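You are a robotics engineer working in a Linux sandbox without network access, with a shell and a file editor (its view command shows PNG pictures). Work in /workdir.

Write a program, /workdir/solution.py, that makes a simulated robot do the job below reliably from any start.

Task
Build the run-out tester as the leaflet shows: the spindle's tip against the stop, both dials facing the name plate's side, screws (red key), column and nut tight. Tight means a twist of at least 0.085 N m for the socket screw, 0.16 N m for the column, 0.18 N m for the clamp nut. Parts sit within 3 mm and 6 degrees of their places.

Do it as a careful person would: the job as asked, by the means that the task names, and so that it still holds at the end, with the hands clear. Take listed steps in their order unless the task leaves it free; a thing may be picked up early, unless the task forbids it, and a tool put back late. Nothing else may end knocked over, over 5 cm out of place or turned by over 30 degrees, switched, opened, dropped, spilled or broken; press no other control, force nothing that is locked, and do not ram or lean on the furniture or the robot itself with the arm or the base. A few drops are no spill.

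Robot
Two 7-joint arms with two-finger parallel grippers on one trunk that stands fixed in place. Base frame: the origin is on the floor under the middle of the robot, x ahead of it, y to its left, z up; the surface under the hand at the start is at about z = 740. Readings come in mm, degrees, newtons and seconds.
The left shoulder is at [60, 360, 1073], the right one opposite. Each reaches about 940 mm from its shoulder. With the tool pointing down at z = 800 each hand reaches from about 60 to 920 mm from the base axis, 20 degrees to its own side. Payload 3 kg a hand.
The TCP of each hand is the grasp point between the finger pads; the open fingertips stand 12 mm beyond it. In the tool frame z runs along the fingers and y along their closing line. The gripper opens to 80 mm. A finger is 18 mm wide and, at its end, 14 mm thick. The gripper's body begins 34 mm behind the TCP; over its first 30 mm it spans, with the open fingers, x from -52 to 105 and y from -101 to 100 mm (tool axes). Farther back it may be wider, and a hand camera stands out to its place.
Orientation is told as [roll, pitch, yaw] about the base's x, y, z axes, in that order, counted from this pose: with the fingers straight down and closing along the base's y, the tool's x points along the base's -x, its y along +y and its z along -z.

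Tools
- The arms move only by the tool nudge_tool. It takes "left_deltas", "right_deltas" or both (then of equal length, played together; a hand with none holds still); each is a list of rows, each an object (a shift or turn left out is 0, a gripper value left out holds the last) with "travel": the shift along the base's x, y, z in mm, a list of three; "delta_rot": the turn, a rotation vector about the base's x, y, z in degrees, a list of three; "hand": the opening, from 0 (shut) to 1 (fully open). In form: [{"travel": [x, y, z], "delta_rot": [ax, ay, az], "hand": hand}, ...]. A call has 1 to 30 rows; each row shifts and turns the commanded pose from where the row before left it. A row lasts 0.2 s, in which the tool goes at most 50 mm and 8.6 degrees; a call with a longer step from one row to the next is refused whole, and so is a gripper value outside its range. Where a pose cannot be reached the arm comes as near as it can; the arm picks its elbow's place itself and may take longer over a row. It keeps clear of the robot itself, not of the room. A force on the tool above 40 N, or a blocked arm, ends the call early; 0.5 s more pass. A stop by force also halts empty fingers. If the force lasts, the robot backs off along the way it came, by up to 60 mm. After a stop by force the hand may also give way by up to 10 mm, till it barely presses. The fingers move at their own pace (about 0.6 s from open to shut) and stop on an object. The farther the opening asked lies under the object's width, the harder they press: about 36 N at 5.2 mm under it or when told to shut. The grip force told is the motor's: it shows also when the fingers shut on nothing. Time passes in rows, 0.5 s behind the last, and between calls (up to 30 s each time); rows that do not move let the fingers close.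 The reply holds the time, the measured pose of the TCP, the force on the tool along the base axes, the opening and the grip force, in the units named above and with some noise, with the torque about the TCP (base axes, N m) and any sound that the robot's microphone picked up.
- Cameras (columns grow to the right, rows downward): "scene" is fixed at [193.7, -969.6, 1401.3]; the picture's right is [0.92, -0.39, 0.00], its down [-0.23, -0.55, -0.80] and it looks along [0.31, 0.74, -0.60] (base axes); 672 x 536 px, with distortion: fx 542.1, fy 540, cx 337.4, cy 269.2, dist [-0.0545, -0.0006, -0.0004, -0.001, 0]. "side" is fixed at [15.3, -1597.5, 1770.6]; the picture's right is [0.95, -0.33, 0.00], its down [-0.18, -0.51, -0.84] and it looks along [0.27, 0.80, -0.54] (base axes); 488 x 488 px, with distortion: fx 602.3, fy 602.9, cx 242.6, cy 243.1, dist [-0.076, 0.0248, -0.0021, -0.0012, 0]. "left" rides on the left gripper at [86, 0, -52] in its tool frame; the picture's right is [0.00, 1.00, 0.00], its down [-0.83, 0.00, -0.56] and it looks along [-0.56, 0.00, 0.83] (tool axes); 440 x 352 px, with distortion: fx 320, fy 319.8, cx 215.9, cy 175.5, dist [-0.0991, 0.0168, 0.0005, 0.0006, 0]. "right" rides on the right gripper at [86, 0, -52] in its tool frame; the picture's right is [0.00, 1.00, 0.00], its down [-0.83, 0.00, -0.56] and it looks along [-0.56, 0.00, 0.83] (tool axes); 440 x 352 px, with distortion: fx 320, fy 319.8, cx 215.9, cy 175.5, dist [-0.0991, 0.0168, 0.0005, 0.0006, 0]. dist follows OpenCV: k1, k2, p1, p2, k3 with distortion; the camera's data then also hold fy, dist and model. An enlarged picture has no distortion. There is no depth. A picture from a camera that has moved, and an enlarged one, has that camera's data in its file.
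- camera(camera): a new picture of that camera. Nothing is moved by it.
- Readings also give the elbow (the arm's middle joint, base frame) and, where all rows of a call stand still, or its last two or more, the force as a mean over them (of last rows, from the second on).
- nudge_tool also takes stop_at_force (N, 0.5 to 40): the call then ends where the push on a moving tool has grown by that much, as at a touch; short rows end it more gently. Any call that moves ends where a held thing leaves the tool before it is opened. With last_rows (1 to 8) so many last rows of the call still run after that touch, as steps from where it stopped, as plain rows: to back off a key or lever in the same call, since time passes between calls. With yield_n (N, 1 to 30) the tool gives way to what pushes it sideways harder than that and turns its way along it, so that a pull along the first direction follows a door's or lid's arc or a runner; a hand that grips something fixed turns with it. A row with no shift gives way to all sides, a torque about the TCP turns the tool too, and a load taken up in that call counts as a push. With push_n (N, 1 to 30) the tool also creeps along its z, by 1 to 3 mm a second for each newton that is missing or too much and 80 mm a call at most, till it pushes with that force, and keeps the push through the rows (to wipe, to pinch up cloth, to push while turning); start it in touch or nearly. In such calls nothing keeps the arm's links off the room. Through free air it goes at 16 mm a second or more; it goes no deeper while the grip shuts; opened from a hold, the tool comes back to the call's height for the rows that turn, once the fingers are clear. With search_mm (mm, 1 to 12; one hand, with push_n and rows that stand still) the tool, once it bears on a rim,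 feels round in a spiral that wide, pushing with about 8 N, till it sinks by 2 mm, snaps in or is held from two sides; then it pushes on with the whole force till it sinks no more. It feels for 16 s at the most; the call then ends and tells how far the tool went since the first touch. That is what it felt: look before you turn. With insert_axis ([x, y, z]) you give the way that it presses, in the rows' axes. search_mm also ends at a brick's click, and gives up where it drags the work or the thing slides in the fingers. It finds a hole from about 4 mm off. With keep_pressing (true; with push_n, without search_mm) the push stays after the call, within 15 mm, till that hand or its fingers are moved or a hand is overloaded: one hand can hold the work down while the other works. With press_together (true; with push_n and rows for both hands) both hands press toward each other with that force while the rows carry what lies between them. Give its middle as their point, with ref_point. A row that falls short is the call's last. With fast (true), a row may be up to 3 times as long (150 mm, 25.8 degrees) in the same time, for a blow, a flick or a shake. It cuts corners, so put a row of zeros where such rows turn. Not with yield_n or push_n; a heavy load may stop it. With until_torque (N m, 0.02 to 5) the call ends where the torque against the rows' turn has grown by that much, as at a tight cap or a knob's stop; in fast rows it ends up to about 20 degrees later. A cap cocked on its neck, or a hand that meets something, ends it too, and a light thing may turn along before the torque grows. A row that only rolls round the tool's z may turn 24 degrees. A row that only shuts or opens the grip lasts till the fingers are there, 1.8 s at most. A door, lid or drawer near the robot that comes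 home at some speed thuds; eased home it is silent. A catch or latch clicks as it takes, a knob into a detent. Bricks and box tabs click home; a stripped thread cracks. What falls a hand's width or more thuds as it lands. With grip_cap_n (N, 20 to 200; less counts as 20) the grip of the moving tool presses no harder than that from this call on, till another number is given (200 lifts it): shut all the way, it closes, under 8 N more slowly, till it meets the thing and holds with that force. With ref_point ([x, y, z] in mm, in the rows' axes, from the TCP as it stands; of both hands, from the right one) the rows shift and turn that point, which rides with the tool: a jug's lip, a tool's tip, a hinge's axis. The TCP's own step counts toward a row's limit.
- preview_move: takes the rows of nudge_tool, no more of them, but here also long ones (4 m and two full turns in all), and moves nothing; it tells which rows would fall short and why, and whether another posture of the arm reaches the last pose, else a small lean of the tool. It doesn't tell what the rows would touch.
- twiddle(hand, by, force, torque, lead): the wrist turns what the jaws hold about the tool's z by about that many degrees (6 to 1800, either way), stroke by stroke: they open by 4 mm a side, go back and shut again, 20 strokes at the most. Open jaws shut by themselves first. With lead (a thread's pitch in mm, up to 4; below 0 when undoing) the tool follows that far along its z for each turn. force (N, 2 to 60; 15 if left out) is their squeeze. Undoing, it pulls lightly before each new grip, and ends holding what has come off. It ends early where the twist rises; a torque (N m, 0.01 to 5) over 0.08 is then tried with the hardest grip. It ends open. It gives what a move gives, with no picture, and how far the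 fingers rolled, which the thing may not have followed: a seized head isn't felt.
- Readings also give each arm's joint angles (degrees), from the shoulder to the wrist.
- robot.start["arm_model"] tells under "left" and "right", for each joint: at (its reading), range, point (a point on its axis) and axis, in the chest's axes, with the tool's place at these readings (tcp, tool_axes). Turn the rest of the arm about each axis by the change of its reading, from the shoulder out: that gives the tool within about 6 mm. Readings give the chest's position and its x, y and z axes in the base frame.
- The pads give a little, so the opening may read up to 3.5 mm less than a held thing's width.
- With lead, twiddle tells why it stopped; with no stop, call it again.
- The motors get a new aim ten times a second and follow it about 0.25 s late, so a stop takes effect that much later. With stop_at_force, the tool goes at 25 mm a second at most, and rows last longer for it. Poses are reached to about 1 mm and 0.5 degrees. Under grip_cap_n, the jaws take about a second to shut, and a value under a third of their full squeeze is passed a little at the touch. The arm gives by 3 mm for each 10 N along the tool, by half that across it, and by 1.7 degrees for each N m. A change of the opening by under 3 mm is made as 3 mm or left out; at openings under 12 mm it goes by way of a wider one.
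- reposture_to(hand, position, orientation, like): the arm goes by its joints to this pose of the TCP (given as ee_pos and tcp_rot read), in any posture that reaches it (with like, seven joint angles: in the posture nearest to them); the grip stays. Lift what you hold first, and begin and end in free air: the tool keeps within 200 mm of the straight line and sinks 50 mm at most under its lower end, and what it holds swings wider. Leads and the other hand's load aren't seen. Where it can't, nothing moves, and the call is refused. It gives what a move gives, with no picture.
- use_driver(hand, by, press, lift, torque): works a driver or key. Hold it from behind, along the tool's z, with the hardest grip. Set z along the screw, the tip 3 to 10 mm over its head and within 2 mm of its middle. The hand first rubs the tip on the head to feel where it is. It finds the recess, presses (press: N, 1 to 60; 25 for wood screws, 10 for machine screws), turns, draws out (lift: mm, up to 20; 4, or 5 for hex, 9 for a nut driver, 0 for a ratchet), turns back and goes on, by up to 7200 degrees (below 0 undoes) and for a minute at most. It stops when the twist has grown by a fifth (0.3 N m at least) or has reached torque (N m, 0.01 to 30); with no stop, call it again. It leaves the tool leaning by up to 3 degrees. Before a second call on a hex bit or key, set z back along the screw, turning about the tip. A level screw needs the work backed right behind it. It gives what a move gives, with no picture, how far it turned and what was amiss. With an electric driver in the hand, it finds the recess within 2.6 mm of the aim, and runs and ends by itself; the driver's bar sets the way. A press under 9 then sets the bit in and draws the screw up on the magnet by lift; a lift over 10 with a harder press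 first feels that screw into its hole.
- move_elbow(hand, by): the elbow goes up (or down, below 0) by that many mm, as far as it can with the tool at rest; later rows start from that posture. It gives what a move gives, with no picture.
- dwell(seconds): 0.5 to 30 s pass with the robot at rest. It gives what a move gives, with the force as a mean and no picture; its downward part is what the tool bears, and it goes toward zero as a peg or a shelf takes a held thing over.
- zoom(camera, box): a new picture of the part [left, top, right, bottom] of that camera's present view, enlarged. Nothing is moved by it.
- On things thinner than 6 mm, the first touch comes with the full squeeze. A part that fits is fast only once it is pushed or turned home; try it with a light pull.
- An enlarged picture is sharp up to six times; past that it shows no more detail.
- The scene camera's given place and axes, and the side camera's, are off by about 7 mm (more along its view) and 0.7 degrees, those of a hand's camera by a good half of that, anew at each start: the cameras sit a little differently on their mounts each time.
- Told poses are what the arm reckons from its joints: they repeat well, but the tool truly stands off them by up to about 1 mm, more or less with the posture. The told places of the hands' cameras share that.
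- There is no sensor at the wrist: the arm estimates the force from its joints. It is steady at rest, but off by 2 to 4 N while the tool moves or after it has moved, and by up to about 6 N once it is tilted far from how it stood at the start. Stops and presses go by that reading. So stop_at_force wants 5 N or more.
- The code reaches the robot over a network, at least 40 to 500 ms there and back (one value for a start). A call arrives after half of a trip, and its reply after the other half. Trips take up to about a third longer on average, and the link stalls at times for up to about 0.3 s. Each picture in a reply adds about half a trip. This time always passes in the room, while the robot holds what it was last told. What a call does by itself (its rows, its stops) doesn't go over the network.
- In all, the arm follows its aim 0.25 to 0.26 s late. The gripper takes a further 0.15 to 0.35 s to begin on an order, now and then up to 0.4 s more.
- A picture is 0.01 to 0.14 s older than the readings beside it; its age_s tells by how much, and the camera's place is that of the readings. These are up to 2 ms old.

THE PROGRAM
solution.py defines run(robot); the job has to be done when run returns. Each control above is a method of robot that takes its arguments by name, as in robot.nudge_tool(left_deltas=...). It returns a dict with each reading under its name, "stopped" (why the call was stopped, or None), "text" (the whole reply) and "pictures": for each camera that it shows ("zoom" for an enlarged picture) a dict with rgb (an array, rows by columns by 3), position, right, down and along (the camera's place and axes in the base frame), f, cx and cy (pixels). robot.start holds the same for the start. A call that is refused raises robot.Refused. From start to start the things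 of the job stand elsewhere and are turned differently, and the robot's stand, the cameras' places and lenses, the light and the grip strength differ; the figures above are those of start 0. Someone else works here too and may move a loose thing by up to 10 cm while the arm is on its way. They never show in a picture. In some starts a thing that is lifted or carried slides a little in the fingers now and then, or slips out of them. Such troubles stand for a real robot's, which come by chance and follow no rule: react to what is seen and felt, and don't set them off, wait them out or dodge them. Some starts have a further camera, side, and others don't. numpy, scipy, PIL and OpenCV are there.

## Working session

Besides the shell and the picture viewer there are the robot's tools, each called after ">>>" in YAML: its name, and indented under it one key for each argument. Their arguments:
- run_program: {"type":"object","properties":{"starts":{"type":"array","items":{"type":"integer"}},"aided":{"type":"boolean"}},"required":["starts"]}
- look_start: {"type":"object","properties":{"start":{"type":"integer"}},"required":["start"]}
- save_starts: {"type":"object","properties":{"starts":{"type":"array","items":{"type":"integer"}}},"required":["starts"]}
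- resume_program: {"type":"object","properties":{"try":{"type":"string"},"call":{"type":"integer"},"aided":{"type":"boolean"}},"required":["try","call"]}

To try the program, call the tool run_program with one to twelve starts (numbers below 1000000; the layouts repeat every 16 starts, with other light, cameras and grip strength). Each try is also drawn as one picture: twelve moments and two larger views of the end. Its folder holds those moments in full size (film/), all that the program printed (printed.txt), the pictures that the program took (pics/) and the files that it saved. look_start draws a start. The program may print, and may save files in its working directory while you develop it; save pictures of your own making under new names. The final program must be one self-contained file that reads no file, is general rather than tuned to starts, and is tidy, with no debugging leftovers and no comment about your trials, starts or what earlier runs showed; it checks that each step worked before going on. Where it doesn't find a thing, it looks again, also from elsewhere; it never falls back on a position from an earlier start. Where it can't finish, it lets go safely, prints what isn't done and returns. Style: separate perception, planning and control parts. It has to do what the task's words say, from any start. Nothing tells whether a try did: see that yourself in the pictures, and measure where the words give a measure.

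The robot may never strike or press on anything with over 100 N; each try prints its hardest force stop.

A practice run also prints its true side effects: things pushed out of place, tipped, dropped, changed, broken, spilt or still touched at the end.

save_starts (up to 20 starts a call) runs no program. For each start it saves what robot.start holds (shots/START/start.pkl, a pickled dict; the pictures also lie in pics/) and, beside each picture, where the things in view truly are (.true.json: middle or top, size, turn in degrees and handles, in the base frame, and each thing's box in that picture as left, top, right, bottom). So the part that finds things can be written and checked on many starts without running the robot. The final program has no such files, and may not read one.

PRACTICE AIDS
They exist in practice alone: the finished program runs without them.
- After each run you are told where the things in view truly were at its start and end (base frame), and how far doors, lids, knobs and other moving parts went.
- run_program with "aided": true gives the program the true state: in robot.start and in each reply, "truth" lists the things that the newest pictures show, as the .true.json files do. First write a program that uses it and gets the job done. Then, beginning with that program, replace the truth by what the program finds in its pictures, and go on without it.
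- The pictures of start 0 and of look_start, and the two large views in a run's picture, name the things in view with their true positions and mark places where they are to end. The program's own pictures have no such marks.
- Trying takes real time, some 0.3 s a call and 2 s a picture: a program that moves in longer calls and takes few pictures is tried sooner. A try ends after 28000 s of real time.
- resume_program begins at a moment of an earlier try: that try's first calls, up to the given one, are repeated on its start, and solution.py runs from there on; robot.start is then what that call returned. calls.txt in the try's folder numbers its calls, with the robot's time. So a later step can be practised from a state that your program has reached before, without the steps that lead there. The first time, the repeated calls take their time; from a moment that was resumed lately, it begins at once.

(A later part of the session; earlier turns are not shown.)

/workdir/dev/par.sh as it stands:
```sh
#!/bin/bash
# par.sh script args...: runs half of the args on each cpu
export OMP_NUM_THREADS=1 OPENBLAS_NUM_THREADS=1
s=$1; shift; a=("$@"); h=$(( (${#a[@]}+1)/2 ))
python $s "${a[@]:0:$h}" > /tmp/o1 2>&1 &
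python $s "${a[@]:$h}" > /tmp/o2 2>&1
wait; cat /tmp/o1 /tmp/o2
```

```bash
cd /workdir && cat src/88_fitting.py src/89_tightening.py && cat dev/debug.py dev/b.sh dev/build.py
```

```text
# ======================================================================================
# Control: putting parts in
# ======================================================================================

class Fitter:
    def __init__(self, rig, world, mover, eyes, handler):
        self.rig, self.world, self.mover, self.eyes, self.handler = rig, world, mover, eyes, handler

    def bring(self, part, fixture, goals, entry, mates=(), coaxial=False):
        """Brings a part over one of some poses in a fixture's frame; returns the contact that puts it there."""
        places = lambda: [fixture.T @ T for T in goals]
        for _ in range(4):
            arm = self.handler.fetch(part, places(), entry, coaxial)
            contact = self.handler.planner.put(arm, places(), entry)
            if contact is None:
                continue
            self.mover.park(self.rig.other(arm))
            self.handler.approach(contact, shifted(contact.T, (entry + HOVER) * Z))
            goal = inverse(fixture.T) @ contact.part_pose
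            G = self.eyes.line_up(arm, fixture, goal, mates)
            aimed = shifted(contact.T, (G - fixture.T @ goal)[:3, 3])
            if (np.array(gap(G @ inverse(arm.hold), aimed)) < (4, 3)).all():
                return replace(contact, grasp=arm.grasp, part_pose=G)
        raise Failure(f"the {part.kind.name} could not be brought to its place")

    def put_in(self, part, seat):
        """Brings a part to its seat and lets it down; returns the contact by which it is still held."""
        mates = [other for other in self.world.built if other.kind in seat.mates]
        contact = self.bring(part, self.world.base, seat.poses(), seat.entry, mates, seat.by_hand)
        if part.kind is VEE:
            self.tip_in(contact)
        self.lower(contact, seat.entry)
        return contact

    def lower(self, contact, entry):
        """Lets a part down to its place, feeling for the way in where it bears on a rim."""
        arm, part = contact.arm, contact.arm.load
        left = lambda: arm.T[2, 3] - contact.T[2, 3]
        if left() > entry + 3:
            self.mover.settle(arm, shifted(contact.T, (entry + 3) * Z))
            self.mover.slide(arm, shifted(arm.aim, -(left() + 1) * Z), 2.0, 8.0)
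        for _ in range(3):
            before = left()
            if before < 1.2:
                break
            self.rig.play(arm, [arm.aim] * 3, push_n=12, search_mm=4, insert_axis=[0, 0, -1])
            if left() > before - 1:
                break
        if not -8 < left() < min(entry / 2, 3) or np.linalg.norm((part.T - contact.part_pose)[:2, 3]) > 6:
            self.mover.slide(arm, shifted(arm.aim, (entry + HOVER - left()) * Z), 4.0)
            raise Failure(f"the {part.kind.name} did not go in")

    def tip_in(self, contact):
        """Sets a vee block into its pocket, which has no lead-in: one corner first, and that into the pocket's corner."""
        arm = contact.arm
        side = max((-1, 1), key=lambda sign: -(contact.part_pose[:3, 0] * sign) @ contact.T[:3, 2])
        corner = np.array([7.0 * side, 15, 0])

        def tool(tilt, inward):
            lean = turn(X, -tilt) @ turn(Y, side * tilt)
            lifted = pose(corner + (-side * inward, -inward, POCKET_DEPTH), lean) @ pose(-corner)
            return contact.part_pose @ lifted @ contact.grasp.T

        stages = [tool(5, 1.5), tool(5, -1.8), tool(4, -0.6), tool(0, 0), tool(0, 0)]
        self.mover.slide(arm, shifted(stages[0], 7 * Z))
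        self.mover.settle(arm, shifted(stages[0], 2 * Z))
        self.mover.slide(arm, shifted(arm.aim, -7 * Z), 1.5, 6.0)
        path = [pose(arm.aim[:3, 3] + (T - stages[0])[:3, 3], T[:3, :3] @ stages[0][:3, :3].T @ arm.aim[:3, :3])
                for A, B in zip(stages, stages[1:]) for T in glide(A, B, 0.6, 1.0)]
        self.rig.play(arm, path, push_n=9, insert_axis=[0, 0, -1])

    def release(self, contact, fixture, rests=lambda T: [T]):
        """Lets go of a part at its place on a fixture and makes sure that it stays there."""
        arm, part = contact.arm, contact.arm.load
        self.handler.let_go(arm, contact.opening)
        if not self.eyes.finds_at(part, fixture, rests(inverse(fixture.T) @ contact.part_pose), arm):
            raise Failure(f"the {part.kind.name} does not sit in its place")

    def stow(self, key):
        """Puts the key back into its block."""
        (kind, T), = HOLDERS[KEY]
        board = next(board for board in self.world.boards if board.kind is kind)
        contact = self.bring(key, board, [T], KEY_BLOCK_HEIGHT)
        self.lower(contact, KEY_BLOCK_HEIGHT)
        self.release(contact, board)

    @contextlib.contextmanager
    def fingers_at(self, push):
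        """Brings the shut fingers to where a push on the tester begins, and takes them back afterwards.

        Gives the push as it is after a look at the base by that hand."""
        arm, base, before = push.arm, self.world.base, self.world.base.T
        self.handler.planner.shunned.append((arm, push.T))
        self.mover.park(self.rig.other(arm))
        self.rig.grip(arm, 0)
        self.mover.travel(arm, backed(push.start, STAND_OFF), push.posture, push.start)
        self.eyes.refit(base, [self.eyes.view(arm)])
        push = replace(push, T=base.T @ inverse(before) @ push.T)
        try:
            self.mover.slide(arm, backed(push.start, 18))
            if not self.mover.slide(arm, push.start, 3.0, 8.0):
                raise Failure("the fingers met something on their way in")
            yield push
            self.mover.slide(arm, push.start, 2.0)
        finally:
            self.mover.slide(arm, shifted(arm.aim, -2 * unit(push.run_up)), 2.0)
            self.mover.slide(arm, backed(arm.aim, STAND_OFF))

    def push_home(self, seat):
        """Pushes the spindle along the vees with the shut fingers till its tip meets the stop."""
        planned = self.handler.planner.spindle_push(seat)
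        if planned is None:
            raise Failure("the spindle's end is out of reach")
        with self.fingers_at(planned) as push:
            arm, way = push.arm, unit(push.run_up)
            short = lambda: (push.T - arm.T)[:3, 3] @ way
            for _ in range(3):
                if short() > 0.3:
                    self.mover.slide(arm, shifted(arm.aim, (short() + 1.5) * way), 0.5, 6.0)
            arrived = short() < 0.8
        seat.part.T = self.world.base.T @ seat.T
        if not arrived:
            raise Failure("the spindle did not slide to the stop")
# ======================================================================================
# Control: tightening
# ======================================================================================

SEATED = 2.2        # how far a threaded part may seem to stand above its seat and yet be down
LOOK_OVER = 18.0    # how high the key's tip is over a socket while that is looked at
KEY_TWIST = 0.3     # N m; the wrist's own friction counts toward it
PECKS = ((0, 0), (0, 0), (0, 0), (0.8, 0), (-0.8, 0))       # where the key tries for a socket, in turn


class Tightener:
    def __init__(self, rig, world, mover, eyes, fitter):
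        self.rig, self.world, self.mover, self.eyes, self.fitter = rig, world, mover, eyes, fitter
        self.handler, self.planner = fitter.handler, fitter.handler.planner

    def free_arc(self, arm, start, about, angle, step):
        """As much of a turn about the vertical through a point, from a pose on, as the room and the wrist allow."""
        room, hand = self.mover.room(arm), hand_shape(arm.width + 8)
        path = arc(start, about, np.clip(angle, *arm.chain.roll_left(arm.joints)), step)
        return list(itertools.takewhile(lambda T: room.around(hand, T, 3) > 2, path))

    # ---- with the key

    def drive(self, seat, key):
        """Runs a socket screw down with the key, stroke by stroke, and tightens it."""
        base, head = self.world.base, seat.T[:3, 3] + (SCREW_LENGTH + seat.thread.length) * Z
        if any(arm.load is key and not arm.grasp.coaxial for arm in self.rig.arms):
            self.fitter.stow(key)
        arm = self.fitter.bring(key, base, [pose(head + 6 * Z, turn(Z, yaw)) for yaw in range(0, 360, 30)], 0, coaxial=True).arm
        try:
            socket = self.find_socket(arm, apply(seat.part.T, SCREW_LENGTH * Z))
            self.feel_tip(arm, socket)
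            self.run_down(arm, socket, seat.thread)
        finally:
            self.draw_out(arm)
        if self.eyes.height_over(arm, seat) > SEATED:
            raise Failure("the socket screw is not down")

    def draw_out(self, arm):
        """Lifts the key out of a socket; where it binds, it is eased round."""
        for angle in (-4, -4, 12):
            if self.mover.slide(arm, shifted(arm.aim, LOOK_OVER * Z), 4.0, 12.0):
                return
            self.mover.slide(arm, arm.aim @ spin(Z, angle))

    def with_tip_at(self, arm, point, yaw=None):
        """The tool pose that has the key upright, its tip at a point and its handle along yaw."""
        return pose(point, turn(Z, heading(arm.load.T[:3, 0]) if yaw is None else yaw)) @ inverse(arm.hold)

    def swing_over(self, arm, socket, angle):
        """Lifts the key to where the camera sees the socket past it, and turns it by up to so much."""
        lift = glide(arm.aim, shifted(arm.aim, (socket[2] + LOOK_OVER - arm.load.T[2, 3]) * Z), 8.0)
        self.rig.play(arm, lift + lift[-1:] + self.free_arc(arm, lift[-1], socket, angle, 25), fast=True)

    def find_socket(self, arm, near):
        """The middle of a screw's socket, as seen from two sides."""
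        lines = [self.eyes.socket(arm, near)[0]]
        self.swing_over(arm, near, 160 if arm.chain.roll_left(arm.joints)[1] > 120 else -160)
        lines.append(self.eyes.socket(arm, near)[0])
        if angle_between(lines[0][1], lines[1][1]) < 15 or np.linalg.norm(crossing(lines) - near) > 8:
            raise Failure("the screw's socket could not be placed")
        return crossing(lines)

    def feel_tip(self, arm, socket):
        """The camera tells on which sight line the key's tip is; a touch on the screw's rim tells how far along."""
        key = arm.load
        self.mover.slide(arm, self.with_tip_at(arm, socket + 6 * Z + 3.5 * key.T[:3, 1]), 6.0)
        if self.mover.slide(arm, shifted(arm.aim, -13 * Z), 1.2, 6.0):
            raise Failure("the key did not meet the screw")
        sight = key.T[:3, 3] - apply(arm.T, arm.camera.place)
        arm.holds(key, shifted(key.T, sight / sight[2] * (socket[2] + COUNTERSINK - key.T[2, 3])))

    def run_down(self, arm, socket, thread):
        """Before each stroke the socket is looked at: for how its flats stand, and for how far down it has gone."""
        misses, spare = 0, thread.length + 4
        while misses < len(PECKS) and spare > 0:
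            self.swing_over(arm, socket, 360)
            self.mover.straighten(arm)
            sight, flat = self.eyes.socket(arm, socket)
            off = crossing([sight, (socket, Z)]) - socket
            if np.linalg.norm(off[:2]) > 1.6 or abs(off[2]) > 4.5:
                raise Failure("the screw is not where it was")
            socket = socket + 0.5 * off[2] * Z
            if not self.enter(arm, socket + off * (1, 1, 0), flat, PECKS[misses]):
                misses += 1
                continue
            roll = arm.joints[6]
            if self.key_stroke(arm, socket, thread):
                return
            sunk = thread.pitch * abs(arm.joints[6] - roll) / 360
            misses, spare, socket = 0, spare - max(sunk, 0.3), socket - sunk * Z
        raise Failure("the key does not turn the screw")

    def enter(self, arm, socket, flat, offset):
        """Turns the key to suit the socket and lets it down; tells whether it has gone in."""
        yaw = heading(arm.load.T[:3, 0])
        yaw -= (yaw - flat + 6) % 60 - 6
        over = self.with_tip_at(arm, socket + 4 * Z + turn(Z, yaw) @ (*offset, 0), yaw)
        self.mover.slide(arm, over, 5.0)
        self.mover.slide(arm, shifted(over, (over @ arm.hold - arm.load.T)[:3, 3] - 7 * Z), 2.5)
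        if arm.load.T[2, 3] > socket[2] + 2.8:
            raise Failure("the key has slid in the fingers")
        return arm.load.T[2, 3] < socket[2] + 0.35

    def key_stroke(self, arm, socket, thread):
        """Turns the key clockwise as far as it goes; tells whether the screw is tight: it then stops the key again and again."""
        def stopped(angle, step, **options):
            start = shifted(arm.aim, (arm.load.T - arm.aim @ arm.hold)[:3, 3] * (1, 1, 0))
            path = self.free_arc(arm, start, socket, angle, step)
            path = [shifted(T, -thread.pitch * step * count / 360 * Z) for count, T in enumerate(path)]
            return bool(path) and bool(self.rig.play(arm, path, until_torque=KEY_TWIST, **options)["stopped"])

        tight = stopped(-360, 25, fast=True) and stopped(-20, 2) and stopped(-12, 2)
        self.mover.slide(arm, arc(arm.aim, socket, 4, 4)[0])
        return tight

    # ---- by hand

    def start_thread(self, contact):
        """Turns a part that has just been set on its thread for as far as there is room, so that the thread takes."""
        arm = contact.arm
        path = self.free_arc(arm, arm.aim, arm.load.T[:3, 3], -90, 6)
        if path:
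            self.rig.play(arm, path, until_torque=0.25)

    def tighten(self, seat, gauge_seat):
        """Tightens the column or the nut by hand. The nut would drag the gauge arm round, so the other hand bars that."""
        plan = seat.kind is NUT and self.planner.steadied_strokes(seat.part, seat.thread, gauge_seat)
        plan = plan or self.planner.strokes(seat.part, seat.thread)
        if plan is None:
            raise Failure(f"there is no room to turn the {seat.kind.name}")
        if plan.helper is None:
            self.mover.park(self.rig.other(plan.arm))
            return self.turn_down(seat, plan)
        with self.fitter.fingers_at(plan.helper) as push:
            self.mover.slide(push.arm, shifted(push.T, (push.arm.aim - push.arm.T)[:3, 3]), 1.0, 6.0)
            self.turn_down(seat, plan)

    def turn_down(self, seat, plan):
        """Screws a part down between the fingers, stroke by stroke, till it is tight.

        The arm's own friction can stop a stroke, so it takes several stops in a row. Weak fingers slip under the
        twist that is tried first; they make more turns than the thread has, and then try the least twist slowly."""
        part, thread, arm, start = seat.part, seat.thread, plan.arm, plan.start
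        self.rig.grip(arm, thread.opening)
        self.mover.travel(arm, backed(start, STAND_OFF), plan.posture, start)
        left = self.eyes.height_over(arm, seat)
        start = pose(apply(part.T, thread.grip_height * Z), start[:3, :3])
        self.mover.slide(arm, backed(start, 8), 4.0, 10.0)
        self.mover.settle(arm, start)
        lowest = shifted(arm.aim, -left * Z)

        def stops(count, degrees, span, pace, twist):
            """Whether, within so many degrees, the twist ends so many strokes in a row early."""
            nonlocal left
            streak = 0
            while streak < count and degrees > 0:
                turned, stopped = self.stroke(arm, shifted(lowest, left * Z), span, thread, pace if left < SEATED else 10, twist)
                streak = streak + 1 if stopped and turned < 45 else 0
                left, degrees = max(0.0, left - thread.pitch * turned / 360), degrees - turned
            return streak == count

        try:
            tight = stops(3, 360 * (thread.length + 2.5) / thread.pitch, plan.span, thread.pace, 1.6 * thread.twist) or \
                stops(2, 400, 40, 3, thread.twist)
        finally:
            self.handler.let_go(arm, thread.opening)
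        if self.eyes.height_over(arm, seat) > SEATED or not tight:
            raise Failure(f"the {part.kind.name} did not get tight")

    def stroke(self, arm, start, span, thread, pace, twist):
        """Takes a new grip at a pose and turns clockwise, pace degrees a row, till the twist has grown by so much.

        The hand comes to the pose the same way round, so that the joints' friction does not count as twist.
        Returns how far it turned, and whether the twist stopped it."""
        before = arc(start, start[:3, 3], 4, 4)[-1]
        if self.rig.play(arm, glide(arm.aim, before, turn_step=20) + [start])["stopped"]:
            raise Failure("the hand met something while it took a new grip")
        self.rig.grip(arm, 0)
        if abs(arm.width - thread.width + 1) > 3:
            raise Failure("the fingers did not get their grip")
        reply = self.rig.play(arm, arc(arm.aim, arm.aim[:3, 3], -span, pace), until_torque=twist)
        turned = gap(start, arm.T)[1]
        self.rig.grip(arm, thread.opening)
        return turned, bool(reply["stopped"])
# ---- development only
import pickle, time, traceback, resource
_KINDS={k.name:k for k in PARTS+(BASE,VEE_BOARD,GAUGE_BOARD,LEAFLET)}
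_LOG=open('log.txt','w'); _N=[0]; _T=[0.0]; _VIEWS=[]
_W0=time.time(); LIMIT=3000
class Abort(BaseException): pass
def log(*a):
    print(f'[{_N[0]} t{_T[0]:.0f} c{time.process_time():.0f}]',*a,file=_LOG,flush=True)
def _fmt(T): return f'{T[:3,3].round(1).tolist()} z{T[:3,2].round(2).tolist()} yaw{heading(T[:3,0]):.0f}'
_call=Rig.call
def _logged_call(self,tool,**k):
    try: r=_call(self,tool,**k)
    except Failure as f:
        _N[0]+=1; log('REFUSED',f,np.round(k.get('like',0)),[a.joints.round() for a in self.arms]); raise
    _N[0]+=1; _T[0]=r.get('t',_T[0])
    if r.get('truth'): _B['truth']=r['truth']
    if _T[0]>LIMIT: raise Abort
    txt=' | '.join(l for l in r['text'].split('\n') if l and not l.startswith(('left_','right_','chest','t:')) and 'joints allow' not in l).replace('the commanded pose now lies on the row\'s line, as far along as the tool got','').replace('the force on the tool changed by as much as was asked','FORCE').replace('the commanded pose is now the measured one','')
    opts={a:b for a,b in k.items() if not a.endswith('deltas')}
    if tool in('camera','zoom') or 'every row is in reach' in txt: return r
    side=k.get('hand') or ('left' if 'left_deltas' in k else 'right'); a=self.arms[side=='right']
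    if tool=='reposture_to': opts={}
    opts.pop('fast',None)
    if 'until_torque' in k and 'crack' not in txt and 'sound' not in txt: return r
    if r.get('stopped') or set(opts)-{'stop_at_force'} or tool not in('nudge_tool','reposture_to') or txt or np.linalg.norm(a.force)>7:
        log('   ',tool,side[0],len(k.get(side+'_deltas',[])),opts,'F',a.force.round(1).tolist(),'Tz',a.torque[2],'w',a.width,'z',a.T[2,3].round(1),'yaw',round(heading(-a.T[:3,0])),'::',txt[:600])
    return r
Rig.call=_logged_call
def _things(w): return [(t.kind.name if t.kind.colour!=SOFT else t.shape.corners,t.T) for t in w.fixtures+w.parts]
_view=Eyes.view
def _logged_view(self,arm,points=None):
    v=_view(self,arm,points)
    pic=dict(rgb=cv2.imencode('.png',v.rgb)[1],position=v.told[:3,3],right=v.told[:3,0],down=v.told[:3,1],along=v.told[:3,2],f=v.f[0],fy=v.f[1],cx=v.c[0],cy=v.c[1],dist=v.dist)
    with open('views.pkl','ab') as f: pickle.dump(dict(n=_N[0],truth=_B.pop('truth',None),pic=pic,side=arm.side,place=arm.camera.place,mount=arm.camera.mount,bench=arm.camera.bench,hands=[(a.width,a.T) for a in self.rig.arms],things=_things(self.world),nb=len(self.world.boards)),f)
    return v
Eyes.view=_logged_view
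def _wrap(cls,name,after=None,before=None):
    f=getattr(cls,name)
    def g(self,*a,**k):
        if before: before(self,*a,**k)
        try: r=f(self,*a,**k)
        except Setback as e:
            log('  !',name,e); raise
        if after: after(self,r,*a,**k)
        return r
    setattr(cls,name,g)
_wrap(Eyes,'confirm',lambda s,r,part,point=None: log('confirm',part.kind.name,r,f'{part.score:.2f}',None if point is None else point.round(),part.T is not None and _fmt(pose(part.centre,part.T[:3,:3]))))
_wrap(Eyes,'find_base',lambda s,r,v: log('base',_fmt(s.world.base.T),[(t.kind.name,round(float(t.score),2),t.T[:2,3].round().tolist(),round(heading(t.T[:3,0]))) for t in s.world.boards+s.world.scenery]))
_wrap(Eyes,'survey',lambda s,r: log('survey',_fmt(s.world.base.T),[(p.kind.name[:6],round(float(p.score),2)) for p in s.world.parts],'MB',resource.getrusage(0).ru_maxrss//1000))
_wrap(Mover,'travel')
_wrap(Evidence,'heed',lambda s,r,ch: log('sweep',[round(float(c.mean()),4) for c in ch]))
def save_state(job,tag):
    rig,world=job.rig,job.world
    log('=====',tag,f'{(time.time()-_W0)/60:.0f}min')
    idx=lambda p: None if p is None else world.parts.index(p)
    if not _B.get('saved'): pickle.dump({k:v for k,v in rig.robot.start.items()},open('start.pkl','wb')); _B['saved']=1
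    if job.eyes.first_views and not _B.get('first'):
        _B['first']=1; pickle.dump(([(dict(rgb=v.rgb,position=v.told[:3,3],right=v.told[:3,0],down=v.told[:3,1],along=v.told[:3,2],f=v.f[0],fy=v.f[1],cx=v.c[0],cy=v.c[1],dist=v.dist),v.camera is rig.arms[1].camera,[h.T for h in v.hands]) for v in job.eyes.first_views],[(t.kind.name,t.T) for t in job.eyes.first_places]),open('first.pkl','wb'))
    pickle.dump(dict(n=_N[0],things=_things(world),built=[idx(p) for p in world.built],scores=[t.score for t in world.fixtures],
        places=[a.camera.place for a in rig.arms],arms=[(a.camera.mount,a.camera.bench,idx(a.load),a.hold,a.aim,a.pinch) for a in rig.arms],
        seats=[(idx(s.part),s.finished) for ss in job.steps for s in ss],flags=(job.surveyed,job.key_out,job.inspected)),open(f'state_{_N[0]}.pkl','wb'))
def _thing(k,T): return Thing(_KINDS[k] if isinstance(k,str) else Kind('rag',Shape(8,SOFT).solid(k),SOFT),T)
def load_world(d):
    th=[_thing(*t) for t in d['things']]; w=World(); n=len(w.parts); nb=d.get('nb',2)
    w.base,w.boards,w.scenery,w.parts=th[0],th[1:1+nb],th[1+nb:-n],th[-n:]; w.built=[w.parts[i] for i in d.get('built',[])]
    return w
def load_job(robot,path):
    import os
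    d=pickle.load(open(path,'rb')); now=robot.start; _N[0]=d['n']
    class Proxy:
        start={**pickle.load(open(os.path.dirname(path)+'/start.pkl','rb')),**{k:v for k,v in now.items() if k not in('pictures','arm_model')}}
        def __getattr__(s,n): return getattr(robot,n)
    job=Job(Proxy()); rig=job.rig; w=job.world; vars(w).update(vars(load_world(d)))
    for t,sc in zip(w.fixtures,d['scores']): t.score=sc
    for a,(m,b,l,h,aim,a.pinch),a.camera.place in zip(rig.arms,d['arms'],d['places']):
        a.camera.mount,a.camera.bench,a.load,a.hold,a.aim=m,b,None if l is None else w.parts[l],h,aim
    for s,(i,s.finished) in zip([s for ss in job.steps for s in ss],d['seats']): s.part=None if i is None else w.parts[i]
    job.surveyed,job.key_out,job.inspected=d['flags']
    if os.path.exists(os.path.dirname(path)+'/first.pkl'):
        vs,ps=pickle.load(open(os.path.dirname(path)+'/first.pkl','rb'))
        job.eyes.first_views=[View(p,rig.arms[r].camera,[Thing(hand_kind(80),T) for T in hs]) for p,r,hs in vs]; job.eyes.first_places=[_thing(*t) for t in ps]
    return job
def _c(c): return f"{c.arm.side[0]} w{c.grasp.width:.0f} o{c.opening:.0f} lean{angle_between(c.T[:3,2],-Z):.0f} c{c.cost:.1f} G{c.grasp.T[:3,3].round().tolist()}"
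def _pl(pl): return 'None' if pl is None else f'{pl.cost:.1f} {_c(pl.take)} | {_c(pl.put)}'+(f' | HO lean{angle_between(pl.give.T[:3,2],-Z):.0f} {pl.give.T[:3,3].round()}' if pl.give else '')
_wrap(Planner,'plan',lambda s,r,part,*a,**k: log('plan',part.kind.name,_pl(r)))
_wrap(Planner,'aside',lambda s,r,part,*a,**k: log('aside',part.kind.name,_pl(r)))
_B={}
_wrap(Eyes,'sight',lambda s,r,arm,part: log('sight',f'{part.score:.2f}',arm.T[:3,:3].T.dot(part.centre-apply(_B['T'],part.shape.centre)).round(1),np.round(unlike(part.kind,part.T,_B['T'])[1],1)),lambda s,arm,part:_B.update(T=part.T))
_wrap(Eyes,'in_hand',lambda s,r,arm,v=None: log('in_hand',f'{arm.load.score:.2f}',apply(arm.hold@inverse(_B['h']),0*Z).round(1).tolist(),rotvec(arm.hold[:3,:3]@_B['h'][:3,:3].T).round(1)),lambda s,arm,v=None:_B.update(h=arm.hold))
_wrap(Eyes,'refit',lambda s,r,f,v,**k: log('refit',f.kind.name[:5],f'{f.score:.2f}',(f.T-_B['b'])[:3,3].round(1),rotvec(f.T[:3,:3]@_B['b'][:3,:3].T).round(2)),lambda s,f,v,**k:_B.update(b=f.T))
_wrap(Fitter,'lower',lambda s,r,c,*a,**k: log('lowered',(c.arm.T-c.T)[:3,3].round(1),rotvec(c.arm.T[:3,:3]@c.T[:3,:3].T).round(1),'F',c.arm.force.round(1)))
_wrap(Planner,'pass_on',lambda s,r,arm,*a,**k: log('pass_on',_pl(r)))
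np.set_printoptions(suppress=True)
_wrap(Eyes,'offset',lambda s,r,th,v,p: th and log('offset',r.round(2)))
_wrap(Handler,'close_in',lambda s,r,part,c,T: log('gripped w',c.arm.width,'missed',apply(inverse(c.arm.T),T[:3,3]).round(1),'F',c.arm.force.round(1)))

_wrap(Eyes,'shows',lambda s,r,part,v,l: log('shows',part.kind.name,r,f'{part.score:.2f}'))
_wrap(Eyes,'height_over',lambda s,r,arm,seat: log('height',round(r,2),f'{seat.part.score:.2f}'))
_wrap(Eyes,'find_again',lambda s,r,f: log('find_again',f.kind.name,_fmt(f.T)))
_wrap(Tightener,'turn_down',None,lambda s,seat,r: log('strokes',r.arm.side,r.span,r.helper and _fmt(r.helper.T)))
_wrap(Eyes,'slid_by',lambda s,r,p: log('slid_by',round(r,2)))
_wrap(Planner,'spindle_push',lambda s,r,seat: log('pusher',r and (r.arm.side,_fmt(r.T))))
_wrap(Tightener,'stroke',lambda s,r,arm,st,span,th,pace,tw: log('stroke',pace,round(tw,2),round(r[0]),r[1],'Tz',*_B['tz'][-2:],'F',_B['F'],'w',_B['w']))
_play=Rig.play
def _p(s,arm,path,opening=None,**o):
    r=_play(s,arm,path,opening,**o); _B['tz']=_B.get('tz',[])[-3:]+[arm.torque[2]]
    if 'until_torque' in o: _B.update(F=arm.force.round().tolist(),w=arm.width)
    if opening==0: _B['ff']=r.get(arm.side+'_finger_force')
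    return r
Rig.play=_p
_wrap(Eyes,'socket',lambda s,r,arm,near: log('socket',f'{arm.load.score:.3f}',(crossing([r[0],(near,Z)])-near).round(2),r[1],'tip',arm.hold[:3,3].round(1)))
_wrap(Tightener,'enter',lambda s,r,arm,top,flat,off: log('enter',r,off,f'z{top[2]:.1f} q7',arm.joints[6],(arm.load.T[:3,3]-top).round(1),'F',arm.force.round(1)))
_wrap(Tightener,'find_socket',lambda s,r,arm,near: log('found',r.round(1),(r-near).round(1)))
_wrap(Tightener,'feel_tip',lambda s,r,arm,near: log('felt',arm.hold[:3,3].round(1),arm.force.round(1)))
_wrap(Tightener,'key_stroke',lambda s,r,arm,top,th: log('key_stroke',r,arm.joints.round(),'Tz',_B['tz'],'w',arm.width,'z',arm.load.T[2,3].round(1)))
_wrap(Eyes,'alarm',lambda s,r,th,v: log('alarm waived',th.kind.name))
_wrap(Mover,'follow',lambda s,r,arm,poses: len(poses)>1 and log('followed',len(poses)))
for _n in ('survey','put','finish','stow_key','inspect'):
    _wrap(Job,_n,None,lambda s,*a,_n=_n: save_state(s,_n+' '+(a[0].kind.name if a else '')))
RESUME=None
def main(job): job.run()
def run(robot):
    job=load_job(robot,'/workdir/runs/'+RESUME) if RESUME else Job(robot)
    try: main(job)
    except Abort: print('ABORTED')
    except Exception: log(traceback.format_exc()); print('CRASH')
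    log('end MB',resource.getrusage(0).ru_maxrss//1000,'grip',_B.get('ff'),'base',job.world.base.T is not None and _fmt(job.world.base.T))
#!/bin/bash
# b.sh [run/state_N.pkl] : dev build, optionally resuming
cd /workdir; if [ -n "$1" ]; then echo "RESUME='$1'" > /tmp/res.py; else echo > /tmp/res.py; fi; shift
python dev/build.py dev/debug.py /tmp/res.py "$@"
import sys, glob
files=sorted(glob.glob('/workdir/src/*.py'))
src='\n\n'.join(open(f).read().rstrip('\n')+'\n' for f in files)
for extra in sys.argv[1:]: src+='\n\n'+open(extra).read()
open('/workdir/solution.py','w').write(src)
compile(src,'solution.py','exec'); print(len(src.splitlines()),'lines')
```

```bash
cd /workdir && (time C=12 dev/par.sh dev/dry.py $(seq 0 15)) > /tmp/dry.txt 2>&1; grep -v "aside\|None$\|steady" /tmp/dry.txt | cut -c1-200 | head -40
```

```text
== layout 0
   sim 1269s calls 713 pics 114 repost 115 cpu 79
== layout 1
   sim 1237s calls 707 pics 116 repost 110 cpu 73
== layout 2
   sim 1326s calls 756 pics 116 repost 124 cpu 63
== layout 3
   sim 1271s calls 730 pics 117 repost 117 cpu 100
== layout 4
   sim 1220s calls 694 pics 115 repost 106 cpu 48
== layout 5
   strokes clamp nut right 67.5
   sim 1301s calls 770 pics 117 repost 114 cpu 67
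== layout 6
   plan socket screw tilt82 6s 13.0 l w10 o22 lean37 c1.1 | l w10 o22 lean45 c9.8
   sim 1229s calls 706 pics 116 repost 106 cpu 60
== layout 7
   sim 1187s calls 701 pics 115 repost 102 cpu 41
== layout 8
   sim 1288s calls 736 pics 120 repost 115 cpu 57
== layout 9
   sim 1190s calls 690 pics 114 repost 105 cpu 60
== layout 10
   sim 1328s calls 755 pics 121 repost 127 cpu 87
== layout 11
   sim 1320s calls 755 pics 116 repost 121 cpu 78
== layout 12
   plan socket screw tilt82 6s 15.3 l w10 o17 lean22 c2.7 | l w10 o22 lean60 c11.1
   sim 1252s calls 721 pics 115 repost 105 cpu 81
== layout 13
   sim 1288s calls 744 pics 120 repost 116 cpu 60
== layout 14
   sim 1221s calls 701 pics 115 repost 104 cpu 61
== layout 15
   sim 1169s calls 664 pics 112 repost 96 cpu 44

real	8m52.581s
user	17m19.183s
sys	0m0.628s
```

```bash
cd /workdir && cat src/40_search.py
```

```text
# ======================================================================================
# Perception: the search for things whose place is not known
# ======================================================================================

FOUND = 0.3     # the least rating at which a thing counts as seen


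def some(items, most):
    """At most so many of the items, evenly picked."""
    return items[np.linspace(0, len(items) - 1, min(len(items), most)).astype(int)]


def directions(count):
    """Unit vectors spread evenly over the sphere."""
    k = np.arange(count) + 0.5
    z = 1 - 2 * k / count
    return np.column_stack([np.sqrt(1 - z * z) * np.cos(2.39996 * k), np.sqrt(1 - z * z) * np.sin(2.39996 * k), z])


def cell_size(kind):
    return 1.0 if kind.shape.radius < 13 else 1.5 if kind.shape.radius < 35 else 2.0


@lru_cache(maxsize=None)
def usual_looks(kind):
    """The mean length of the edges, and the mean area, that a thing shows."""
    looks = [Looks(kind, kind.shape.centre + 330 * eye, 1.5 * cell_size(kind)) for eye in directions(20)]
    return np.mean([(look.length, look.area) for look in looks], axis=0)


class Looks:
    """How a shape looks from one eye, as points: edges, coloured spots, and a halo of other colours.

    A pattern's score is weights @ values + bias: the more it shows of what is there, the higher."""

    def __init__(self, kind, eye, cell, ceiling=np.inf):
        shape = kind.shape
        edges, tangents = shape.outline(eye)
        flat = (edges - shape.centre) @ frame(eye - shape.centre, X)[:, :2]
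        apart = np.sort(np.unique(np.floor(flat / cell), axis=0, return_index=True)[1])
        edges, tangents = edges[apart], tangents[apart]
        spots, normals, colours, areas = shape.face(eye)
        halo = shape.halo(eye, edges, tangents, cell)
        e, s, h = (some(np.flatnonzero(np.abs(points[:, 2]) < ceiling), most) for points, most in
                   ((edges, 110 if shape.radius > 100 else 70), (spots, 36), (halo, 24)))
        self.points = np.vstack([edges[e], spots[s], halo[h]])
        self.tangents, self.normals = tangents[e], normals[s]
        self.colours = DIRECTIONS + np.concatenate([colours[s], np.full(len(h), kind.colour)])
        self.length, self.area = len(edges) * cell, areas.sum()
        self.weights = np.concatenate([np.full(len(e), 1 / max(len(e), 1)), areas[s] / areas[s].sum(),
                                       np.full(len(h), -1 / max(len(h), 1))]).astype(np.float32)
        self.parts = np.repeat([0, 1, 2], [len(e), len(s), len(h)])

    def scaled(self, kind, power=0.8):
        """The weights and the bias of the score."""
        length, area = (np.array([self.length, self.area]) / usual_looks(kind)) ** power
        return (self.weights * np.array([length, area, 0.4], np.float32)[self.parts]), -0.3 * length - 0.45 * area

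    def cells(self, project):
        """The layer and the place of each point, for a projection onto a patch."""
        at = project(self.points)
        along = project(self.points[:len(self.tangents)] + 0.1 * self.tangents) - at[..., :len(self.tangents), :]
        colours = np.broadcast_to(self.colours, (*at.shape[:-2], len(self.colours)))
        return np.concatenate([direction_layer(along), colours], axis=-1), at


def sliding(layers, reach, stride=1):
    """A function that scores a pattern at the shifts within reach (cells) of the layers' middle."""
    reach = np.broadcast_to(reach, 2)
    windows = np.lib.stride_tricks.sliding_window_view(layers, tuple(2 * reach[::-1] + 1), axis=(1, 2))
    room = np.array(windows.shape[2:0:-1]) - 1
    windows = windows[..., ::stride, ::stride]

    def scores(numbers, cells, weights):
        u, v = np.clip(np.rint(cells).astype(int) + room // 2, 0, room).T
        return (weights @ windows[numbers, v, u].reshape(len(u), -1)).reshape(windows.shape[3:])

    return scores


def distinct(candidates, kind, most, distance, angle):
    """The best of (score, pose) pairs, without those that are much like a better one."""
    kept = []
    for score, T in sorted(candidates, key=lambda c: -c[0]):
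        if len(kept) < most and all(d > distance or a > angle for d, a in (unlike(kind, T, K) for _, K in kept)):
            kept.append((score, T))
    return kept


def unlike(kind, A, B):
    """How far apart two poses of a thing are in mm and degrees, as far as it shows."""
    distance = float(np.linalg.norm(apply(A, kind.shape.centre) - apply(B, kind.shape.centre)))
    return distance, min(angle_between(A[:3, 2], C[:3, 2]) if kind.round else gap(A, C)[1] for C in kind.likenesses(B))


def ground_layers(views, z, res):
    """The views redrawn on a level over the whole bench and blended, with the pose of the middle cell."""
    T = pose((600, 0, z))
    patches = [Patch(view, view.colours(), view.silhouette(view.hands, 14), T, res, (int(750 / res), int(1000 / res)))
               for view in views]
    weights = [patch.valid * np.float32(view.scale(T[:3, 3]) ** 2) for patch, view in zip(patches, views)]
    return (sum(p.layers * w for p, w in zip(patches, weights)) + 0.25e-6) / (sum(weights) + 1e-6), T


def find_mount(views):
    """Gives a camera the offset at which the marks on its hand's fingers best fit some of its wide views."""
    steps = np.arange(-10.5, 10.6, 0.7)
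    offsets, votes = np.array(list(itertools.product(steps, steps, 1.8 * steps))), 0
    for view in views:
        hand, half = view.hands[0], np.array([230, 120])
        patch = Patch(view, view.colours(), np.zeros(view.size[::-1]), hand.T @ pose(9 * X, frame(X, Y)), 0.35, half)
        marks, tangents = hand.shape.outline(apply(inverse(hand.T), view.eye))
        marks, tangents = apply(hand.T, marks), tangents @ hand.T[:3, :3].T
        layers = direction_layer(patch.cells(marks + 0.1 * tangents) - patch.cells(marks))
        cells = np.rint(patch.cells(marks - (offsets @ view.T[:3, :3].T)[:, None])).astype(int)
        u, v = np.moveaxis(np.clip(cells + half, 0, 2 * half), -1, 0)
        votes = votes + patch.layers[layers, v, u].mean(axis=1)
    views[0].camera.mount = views[0].camera.mount @ pose(offsets[np.argmax(votes)])
    for view in views:
        view.place()


def find_fixture(kind, views, z, yaws, taken=()):
    """A large thing that stands flat at height z, away from those taken; or None."""
    res, reach = 4.0, np.array([110, 170])
    layers, middle = ground_layers(views, z, res)
    looks = Looks(kind, 2000 * Z, 12.0, ceiling=50 if kind is LEAFLET else 15)
    x, y = np.meshgrid(*(middle[i, 3] + res * np.arange(-n, n + 1) for i, n in enumerate(reach)))
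    free = np.all([np.hypot(x - other.T[0, 3], y - other.T[1, 3]) > 150 for other in taken], axis=0)
    slide, rough = sliding(layers, reach), []
    for yaw in yaws:
        R = turn(Z, yaw)
        scores = free * slide(*looks.cells(lambda p: (p @ R.T)[:, :2] / res), looks.weights)
        k = np.unravel_index(scores.argmax(), scores.shape)
        rough.append((scores[k], pose((x[k], y[k], z), R)))
    things = [Thing(kind, T, score) for score, T in distinct(rough, kind, 3, 25, 20) if score > 0.5]
    for thing in things:
        fit([thing], views, (14, 9, 6), taken, [lying_flat(thing.T)], stride=2)
        thing.score += np.mean([m.residuals(thing.T)[1].mean() for m in (Matches(view, thing, 5, taken) for view in views)
                                if m.count >= 20] or [0])
    return max(things, key=lambda thing: thing.score, default=None)


def find_cloth(views, beyond):
    """The blue rag that may lie on the bench beyond some x, as a low heap; or None."""
    outlines = []
    for view in views:
        blue = cv2.morphologyEx((view.colours()[..., BLUE] > 0.3).astype(np.uint8), cv2.MORPH_CLOSE, np.ones((7, 7), np.uint8))
        for contour in cv2.findContours(blue, cv2.RETR_EXTERNAL, cv2.CHAIN_APPROX_SIMPLE)[0]:
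            outline = view.on_level(contour[:, 0], TABLE_Z + 25)[:, :2]
            if outline[:, 0].mean() > beyond and cv2.contourArea(outline.astype(np.float32)) > 8000:
                outlines.append(outline)
    if not outlines:
        return None
    centre = np.vstack(outlines).mean(0)
    spread = np.vstack(outlines) - centre
    heap = [np.column_stack([share * spread, np.full(len(spread), z)]) for share, z in ((1.05, 0), (0.5, 85))]
    return Thing(Kind("rag", Shape(8, SOFT).solid(np.vstack(heap)), SOFT), pose((*centre, TABLE_Z)))


def identify(things, kinds, views):
    """Settles which of some oblong things is of which kind, and which way round each lies."""
    def best_way(thing, kind):
        ways = [Thing(kind, thing.T @ spin(Z, yaw)) for yaw in (0, 180)]
        return max(((edge_score(way, views)[0], way) for way in ways), key=lambda rated: rated[0])

    options = [[best_way(thing, kind) for thing, kind in zip(order, kinds)] for order in itertools.permutations(things)]
    return [way for _, way in max(options, key=lambda option: sum(score for score, _ in option))]


@lru_cache(maxsize=None)
def patterns(kind):
    """The kind's patterns in a patch from all sides: (rotation in the patch's axes, bias, layers, cells, weights)."""
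    res, radius = cell_size(kind), kind.shape.radius
    if kind.round:
        tilts = np.radians(np.arange(0, 181, 10))
        eyes = np.column_stack([np.sin(tilts), 0 * tilts, np.cos(tilts)])
    else:
        eyes = directions(170)
    rolls = np.array([turn(Z, a) for a in np.linspace(0, 360, int(np.clip(2.2 * radius / res, 24, 60)), endpoint=False)])
    found = []
    for eye in eyes:
        looks = Looks(kind, kind.shape.centre + 330 * eye, 1.5 * res)
        weights, bias = looks.scaled(kind)
        rotations = rolls @ frame(eye, Z).T

        def project(points):
            q = (points - kind.shape.centre) @ rotations.transpose(0, 2, 1)
            return q[..., :2] * 330 / (330 - q[..., 2:]) / res

        found += [(R, bias, numbers, cells, weights) for R, numbers, cells in zip(rotations, *looks.cells(project))]
    return found


class Evidence:
    """Some views, and what in them is not explained by the things that are already known."""

    def __init__(self, views, fixtures, known):
        self.views, self.things = views, list(fixtures)
        boards = [thing for thing in fixtures if thing.kind.colour == WOOD]
        self.colours = [view.colours(boards) for view in views]
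        self.covered = [view.silhouette(view.hands, 3) for view in views]
        for view, colours in zip(views, self.colours):
            self.discount(view, colours, fixtures, known)
        for thing in known:
            self.explain(thing)

    @staticmethod
    def discount(view, colours, fixtures, known):
        """Takes out what only looks like a part: the grey fixtures, the base's dark sides, and holes."""
        grey = [thing for thing in fixtures if thing.kind.colour == GREY]
        colours[view.silhouette(grey, 1), LIGHT] = 0.3
        dark, top = view.silhouette(grey, 2).astype(np.uint8), np.zeros(view.size[::-1], np.uint8)
        for thing in fixtures:
            pixels = lambda points: np.rint(view.project(apply(thing.T, points))).astype(np.int32)
            if thing.kind is BASE:
                cv2.fillConvexPoly(top, pixels(rectangle((-97, 97), (-72, 72), 0)), 1)
                dark[top > 0] = 0
            for centre, radius in thing.shape.holes:
                cv2.circle(dark, pixels(centre).tolist(), int(min(radius * view.scale(apply(thing.T, centre)) + 2, 99)), 1, -1)
        colours[dark > 0, DARK] *= 0.3
        bare = (top > 0) & ~view.silhouette(known + view.hands, 2)
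        if bare.sum() > 1500:
            colours[bare, LIGHT] = 0.2 + 0.7 * view.stands_out(bare) * np.clip(1 - colours[bare, GREEN:WOOD].sum(axis=1), 0, 1)

    def explain(self, thing):
        self.things.append(thing)
        for view, colours in zip(self.views, self.colours):
            colours[view.silhouette([thing], 1), :WOOD] *= 0.2

    def heed(self, changes):
        """Lets only what has changed in each view count as a part, and that a little even if its colour is off."""
        for colours, change in zip(self.colours, changes):
            colours[..., :WOOD] = change[..., None] * (0.25 + colours[..., :WOOD])

    def places(self, kind, allowed, most):
        """Where blobs of the kind's colour and size lie, the plainest first."""
        size = np.sqrt(usual_looks(kind)[1])
        found = []
        for view, colours, covered in zip(self.views, self.colours, self.covered):
            sigma = float(np.clip(0.3 * size * view.scale(view.on_level([view.c], BOARD_Z)[0]), 1.5, 40))
            image = colours[..., kind.colour] * ~covered
            blobs = cv2.GaussianBlur(image, (0, 0), sigma) - cv2.GaussianBlur(image, (0, 0), 3 * sigma)
            v, u = np.nonzero((blobs == cv2.dilate(blobs, np.ones((int(2 * sigma) | 1,) * 2, np.uint8))) & (blobs > 0.05))
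            if len(u):
                points = view.on_level(np.column_stack([u, v]), BOARD_Z + 8)
                keep = allowed(points)
                found += zip(blobs[v, u][keep], points[keep])
        merged = []
        for strength, point in sorted(found, key=lambda f: -f[0]):
            near = [m for m in merged if np.linalg.norm(m[1] / m[0] - point) < 0.45 * kind.shape.radius + 6]
            if near:
                near[0][:] = near[0][0] + strength, near[0][1] + strength * point
            else:
                merged.append([strength, strength * point])
        return [total / strength for strength, total in sorted(merged, key=lambda m: -m[0])[:most]]

    def patch(self, number, point, res, half):
        """A view's patch that faces its camera; what stands in front of the point's level is blanked out."""
        view = self.views[number]
        patch = Patch(view, self.colours[number], self.covered[number], pose(point, frame(view.eye - point, X)), res, half)
        sight = patch.points.reshape(-1, 3) - view.eye
        level = view.eye + sight * ((point[2] + 4 - view.eye[2]) / np.minimum(sight[:, 2:], -1e-3))
        patch.blank(~view.sees(level, self.things).reshape(patch.valid.shape))
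        return patch

    def guesses(self, kind, point):
        """Rough rated poses of a thing near a point: its patterns are slid over each view, and the views vote."""
        res, shape = cell_size(kind), kind.shape
        reach = 2 * int((0.5 * shape.radius + 14) / res / 2)
        patches = [self.patch(i, point, res, int(shape.radius / res) + reach + 4)
                   for i, view in enumerate(self.views) if view.inside(view.project(point), 3)]
        patches = sorted(patches, key=lambda patch: -patch.valid.mean())[:3]
        if not patches:
            return []
        rotations = np.array([R for R, *_ in patterns(kind)])
        tried = patches[0].T[:3, :3] @ rotations
        signature = lambda R: R[:, :, 2] if kind.round else R.reshape(-1, 9)
        steps = np.arange(-reach, reach + 1, 1.5) * res
        centres = point + np.array(list(itertools.product(steps, steps, steps[::2] * 1.3)))
        centres = centres[(centres[:, 2] > TABLE_Z) & (np.linalg.norm(centres - point, axis=1) < 1.1 * reach * res)]
        votes = []
        for patch in patches:
            slide = sliding(patch.layers, reach, 2)
            scores = np.array([slide(*pattern).ravel() + np.float32(bias) for _, bias, *pattern in patterns(kind)])
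            nearest = cKDTree(signature(patch.T[:3, :3] @ rotations)).query(signature(tried))[1]
            u, v = np.clip(np.rint((patch.cells(centres) + reach) / 2).astype(int), 0, reach).T
            votes.append((scores[nearest], v * (reach + 1) + u))
        hopeful = np.argsort(-sum(scores.max(axis=1) for scores, _ in votes))[:1200]
        lowest = ((shape.corners - shape.centre) @ tried[hopeful, 2].T).min(axis=0)[:, None] + centres[:, 2]
        total = sum(scores[hopeful][:, cell] for scores, cell in votes) / len(votes)
        total -= 0.02 * np.maximum(TABLE_Z - 2 - lowest, 0) + 0.004 * np.maximum(lowest - BOARD_Z - 2, 0)
        best = total.argmax(axis=1)
        rated = [(total[k, best[k]], pose(centres[best[k]], tried[hopeful[k]]) @ pose(-shape.centre))
                 for k in np.argsort(-total.max(axis=1))[:60]]
        return distinct(rated, kind, 7, 4, 17)

    def rate(self, thing, expected=False):
        """How well a thing at its pose explains the views (1 is very well); and how many views' worth show it.

        A pose that shows more of the thing rates higher, unless the thing is expected to be just there."""
        total = shares = 0.0
        for view, colours in zip(self.views, self.colours):
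            matches = Matches(view, thing, 1.0, self.things)
            if matches.count < 4:
                continue
            looks = Looks(thing.kind, apply(inverse(thing.T), view.eye), 1.5 * cell_size(thing.kind))
            weights, bias = looks.scaled(thing.kind, 0.0 if expected else 0.8)
            points = apply(thing.T, looks.points[looks.parts > 0])
            seen = view.sees(points, self.things)
            u, v = np.rint(view.project(points[seen])).astype(int).T
            paint = np.where(looks.parts[looks.parts > 0] == 1, 0.7, 0.1)
            paint[seen] = colours[v, u, looks.colours[seen] - DIRECTIONS]
            upright = np.flatnonzero(np.abs(looks.normals @ thing.T[2, :3]) < 0.1)
            mirrors = upright[looks.colours[upright] == DIRECTIONS + LIGHT]       # they show the bench's colours
            paint[mirrors] = np.maximum(paint[mirrors], 0.55 * (abs(thing.T[2, 2]) > 0.95))
            edges = np.full(len(looks.tangents), 1.6 * matches.residuals(thing.T)[1].mean())
            total += matches.share * (weights @ np.concatenate([edges, paint]) + bias)
            shares += matches.share
        sunk = max([TABLE_Z - apply(thing.T, thing.shape.corners)[:, 2].min()] +
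                   [overlap(thing, other) for other in self.things if other.kind.shape.radius > 100 and not stowed(thing, other)])
        afloat = 0 if expected else min([apply(thing.T, thing.shape.corners)[:, 2].min() - TABLE_Z] +
                                        [-overlap(thing, other) for other in self.things])
        return total / (shares + 1e-9) - 0.08 * max(sunk - 2, 0) - 0.04 * np.clip(afloat - 5, 0, 15), shares

    def settle(self, kind, T, expected=False, doubts=((5, 5, 5), (15, 15, 15))):
        """The rating and the pose of a thing that is fitted from T on."""
        thing = Thing(kind, T)
        fit([thing], self.views, (4, 3, 2, 1.2), self.things, [Prior(T, *doubts)], stride=2)
        score, share = self.rate(thing, expected)
        return score * min(1.0, share / 0.8), thing.T

    def polish(self, kind, score, T):
        """Tries turned copies of a fitted pose, for as long as one of them fits better."""
        middle = pose(KEY_HANDLE * Z if kind is KEY else kind.shape.centre)
        turns = [spin(axis, a) for axis in ((X, Y) if kind.round else (X, Y, Z)) for a in (-25, 25, 180)]
        turns += [spin(Z, a) for a in (-55, 55, -90, 90, -130, 130) if kind is DIAL]
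        turns += [spin(X, a) for a in range(15, 360, 15) if kind is KEY]
        while True:
            best = max((self.settle(kind, T @ middle @ S @ inverse(middle)) for S in turns), key=lambda rated: rated[0])
            if best[0] < score + 0.02:
                return score, kind.likenesses(T)[0]
            score, T = best

    def search(self, kind, allowed, hints=(), most=4):
        """Rated poses of things of a kind, the best first. Hints are poses that are likely."""
        rated = [(score + 0.7, T) for score, T in (self.settle(kind, T, True, PLAY_IN_HOLDER) for T in hints) if score > FOUND]
        if len(rated) < kind.count:
            rough = [guess for point in self.places(kind, allowed, most) for guess in self.guesses(kind, point)]
            fitted = [self.settle(kind, T) for _, T in distinct(rough, kind, 3 * most + 2, 3, 12)]
            apart = distinct(fitted, kind, kind.count + 1, 0.5 * kind.shape.radius, 180)
            rated += [self.polish(kind, *entry) for entry in apart if entry[0] > FOUND - 0.15]
        return rated

    def find(self, things, allowed, hints=lambda kind: (), most=3):
        """Gives poses to as many of the things as it can, to the surest first."""
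        for colour in dict.fromkeys(thing.kind.colour for thing in things):
            for attempt in range(2):
                missing = [thing for thing in things if thing.kind.colour == colour and thing.T is None]
                pool = [(score, kind, T) for kind in dict.fromkeys(thing.kind for thing in missing)
                        for score, T in self.search(kind, allowed, hints(kind), most + kind.count) if score > FOUND]
                if not self.accept(missing, pool):
                    break

    def accept(self, missing, pool):
        """Hands out rated poses, which must not run into each other; tells whether any was taken."""
        taken = False
        while pool:
            score, kind, T = max(pool, key=lambda entry: entry[0] + 0.2 * np.log(entry[1].shape.radius))
            thing = next(thing for thing in missing if thing.kind is kind and thing.T is None)
            thing.T, thing.score, taken = T, score, True
            self.explain(thing)
            wanted = {thing.kind for thing in missing if thing.T is None}
            pool = [(self.rate(Thing(k, P))[0] if overlap(Thing(k, P), thing) > -10 else s, k, P) for s, k, P in pool
                    if k in wanted and overlap(Thing(k, P), thing) < 3]
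            pool = [entry for entry in pool if entry[0] > FOUND]
        return taken


def overlap(thing, other):
    """How deep a thing lies in another."""
    if np.linalg.norm(thing.centre - other.centre) > thing.shape.radius + other.shape.radius:
        return -np.inf
    return -thing.distance_to(other)


def stowed(thing, fixture):
    """Whether a thing stands upright over a fixture, so that it may be in a hole or on a peg."""
    return thing.T[2, 2] > 0.98 and thing.kind not in (VEE, ARM, SPINDLE) and thing.centre[2] > fixture.T[2, 3] + 3
```

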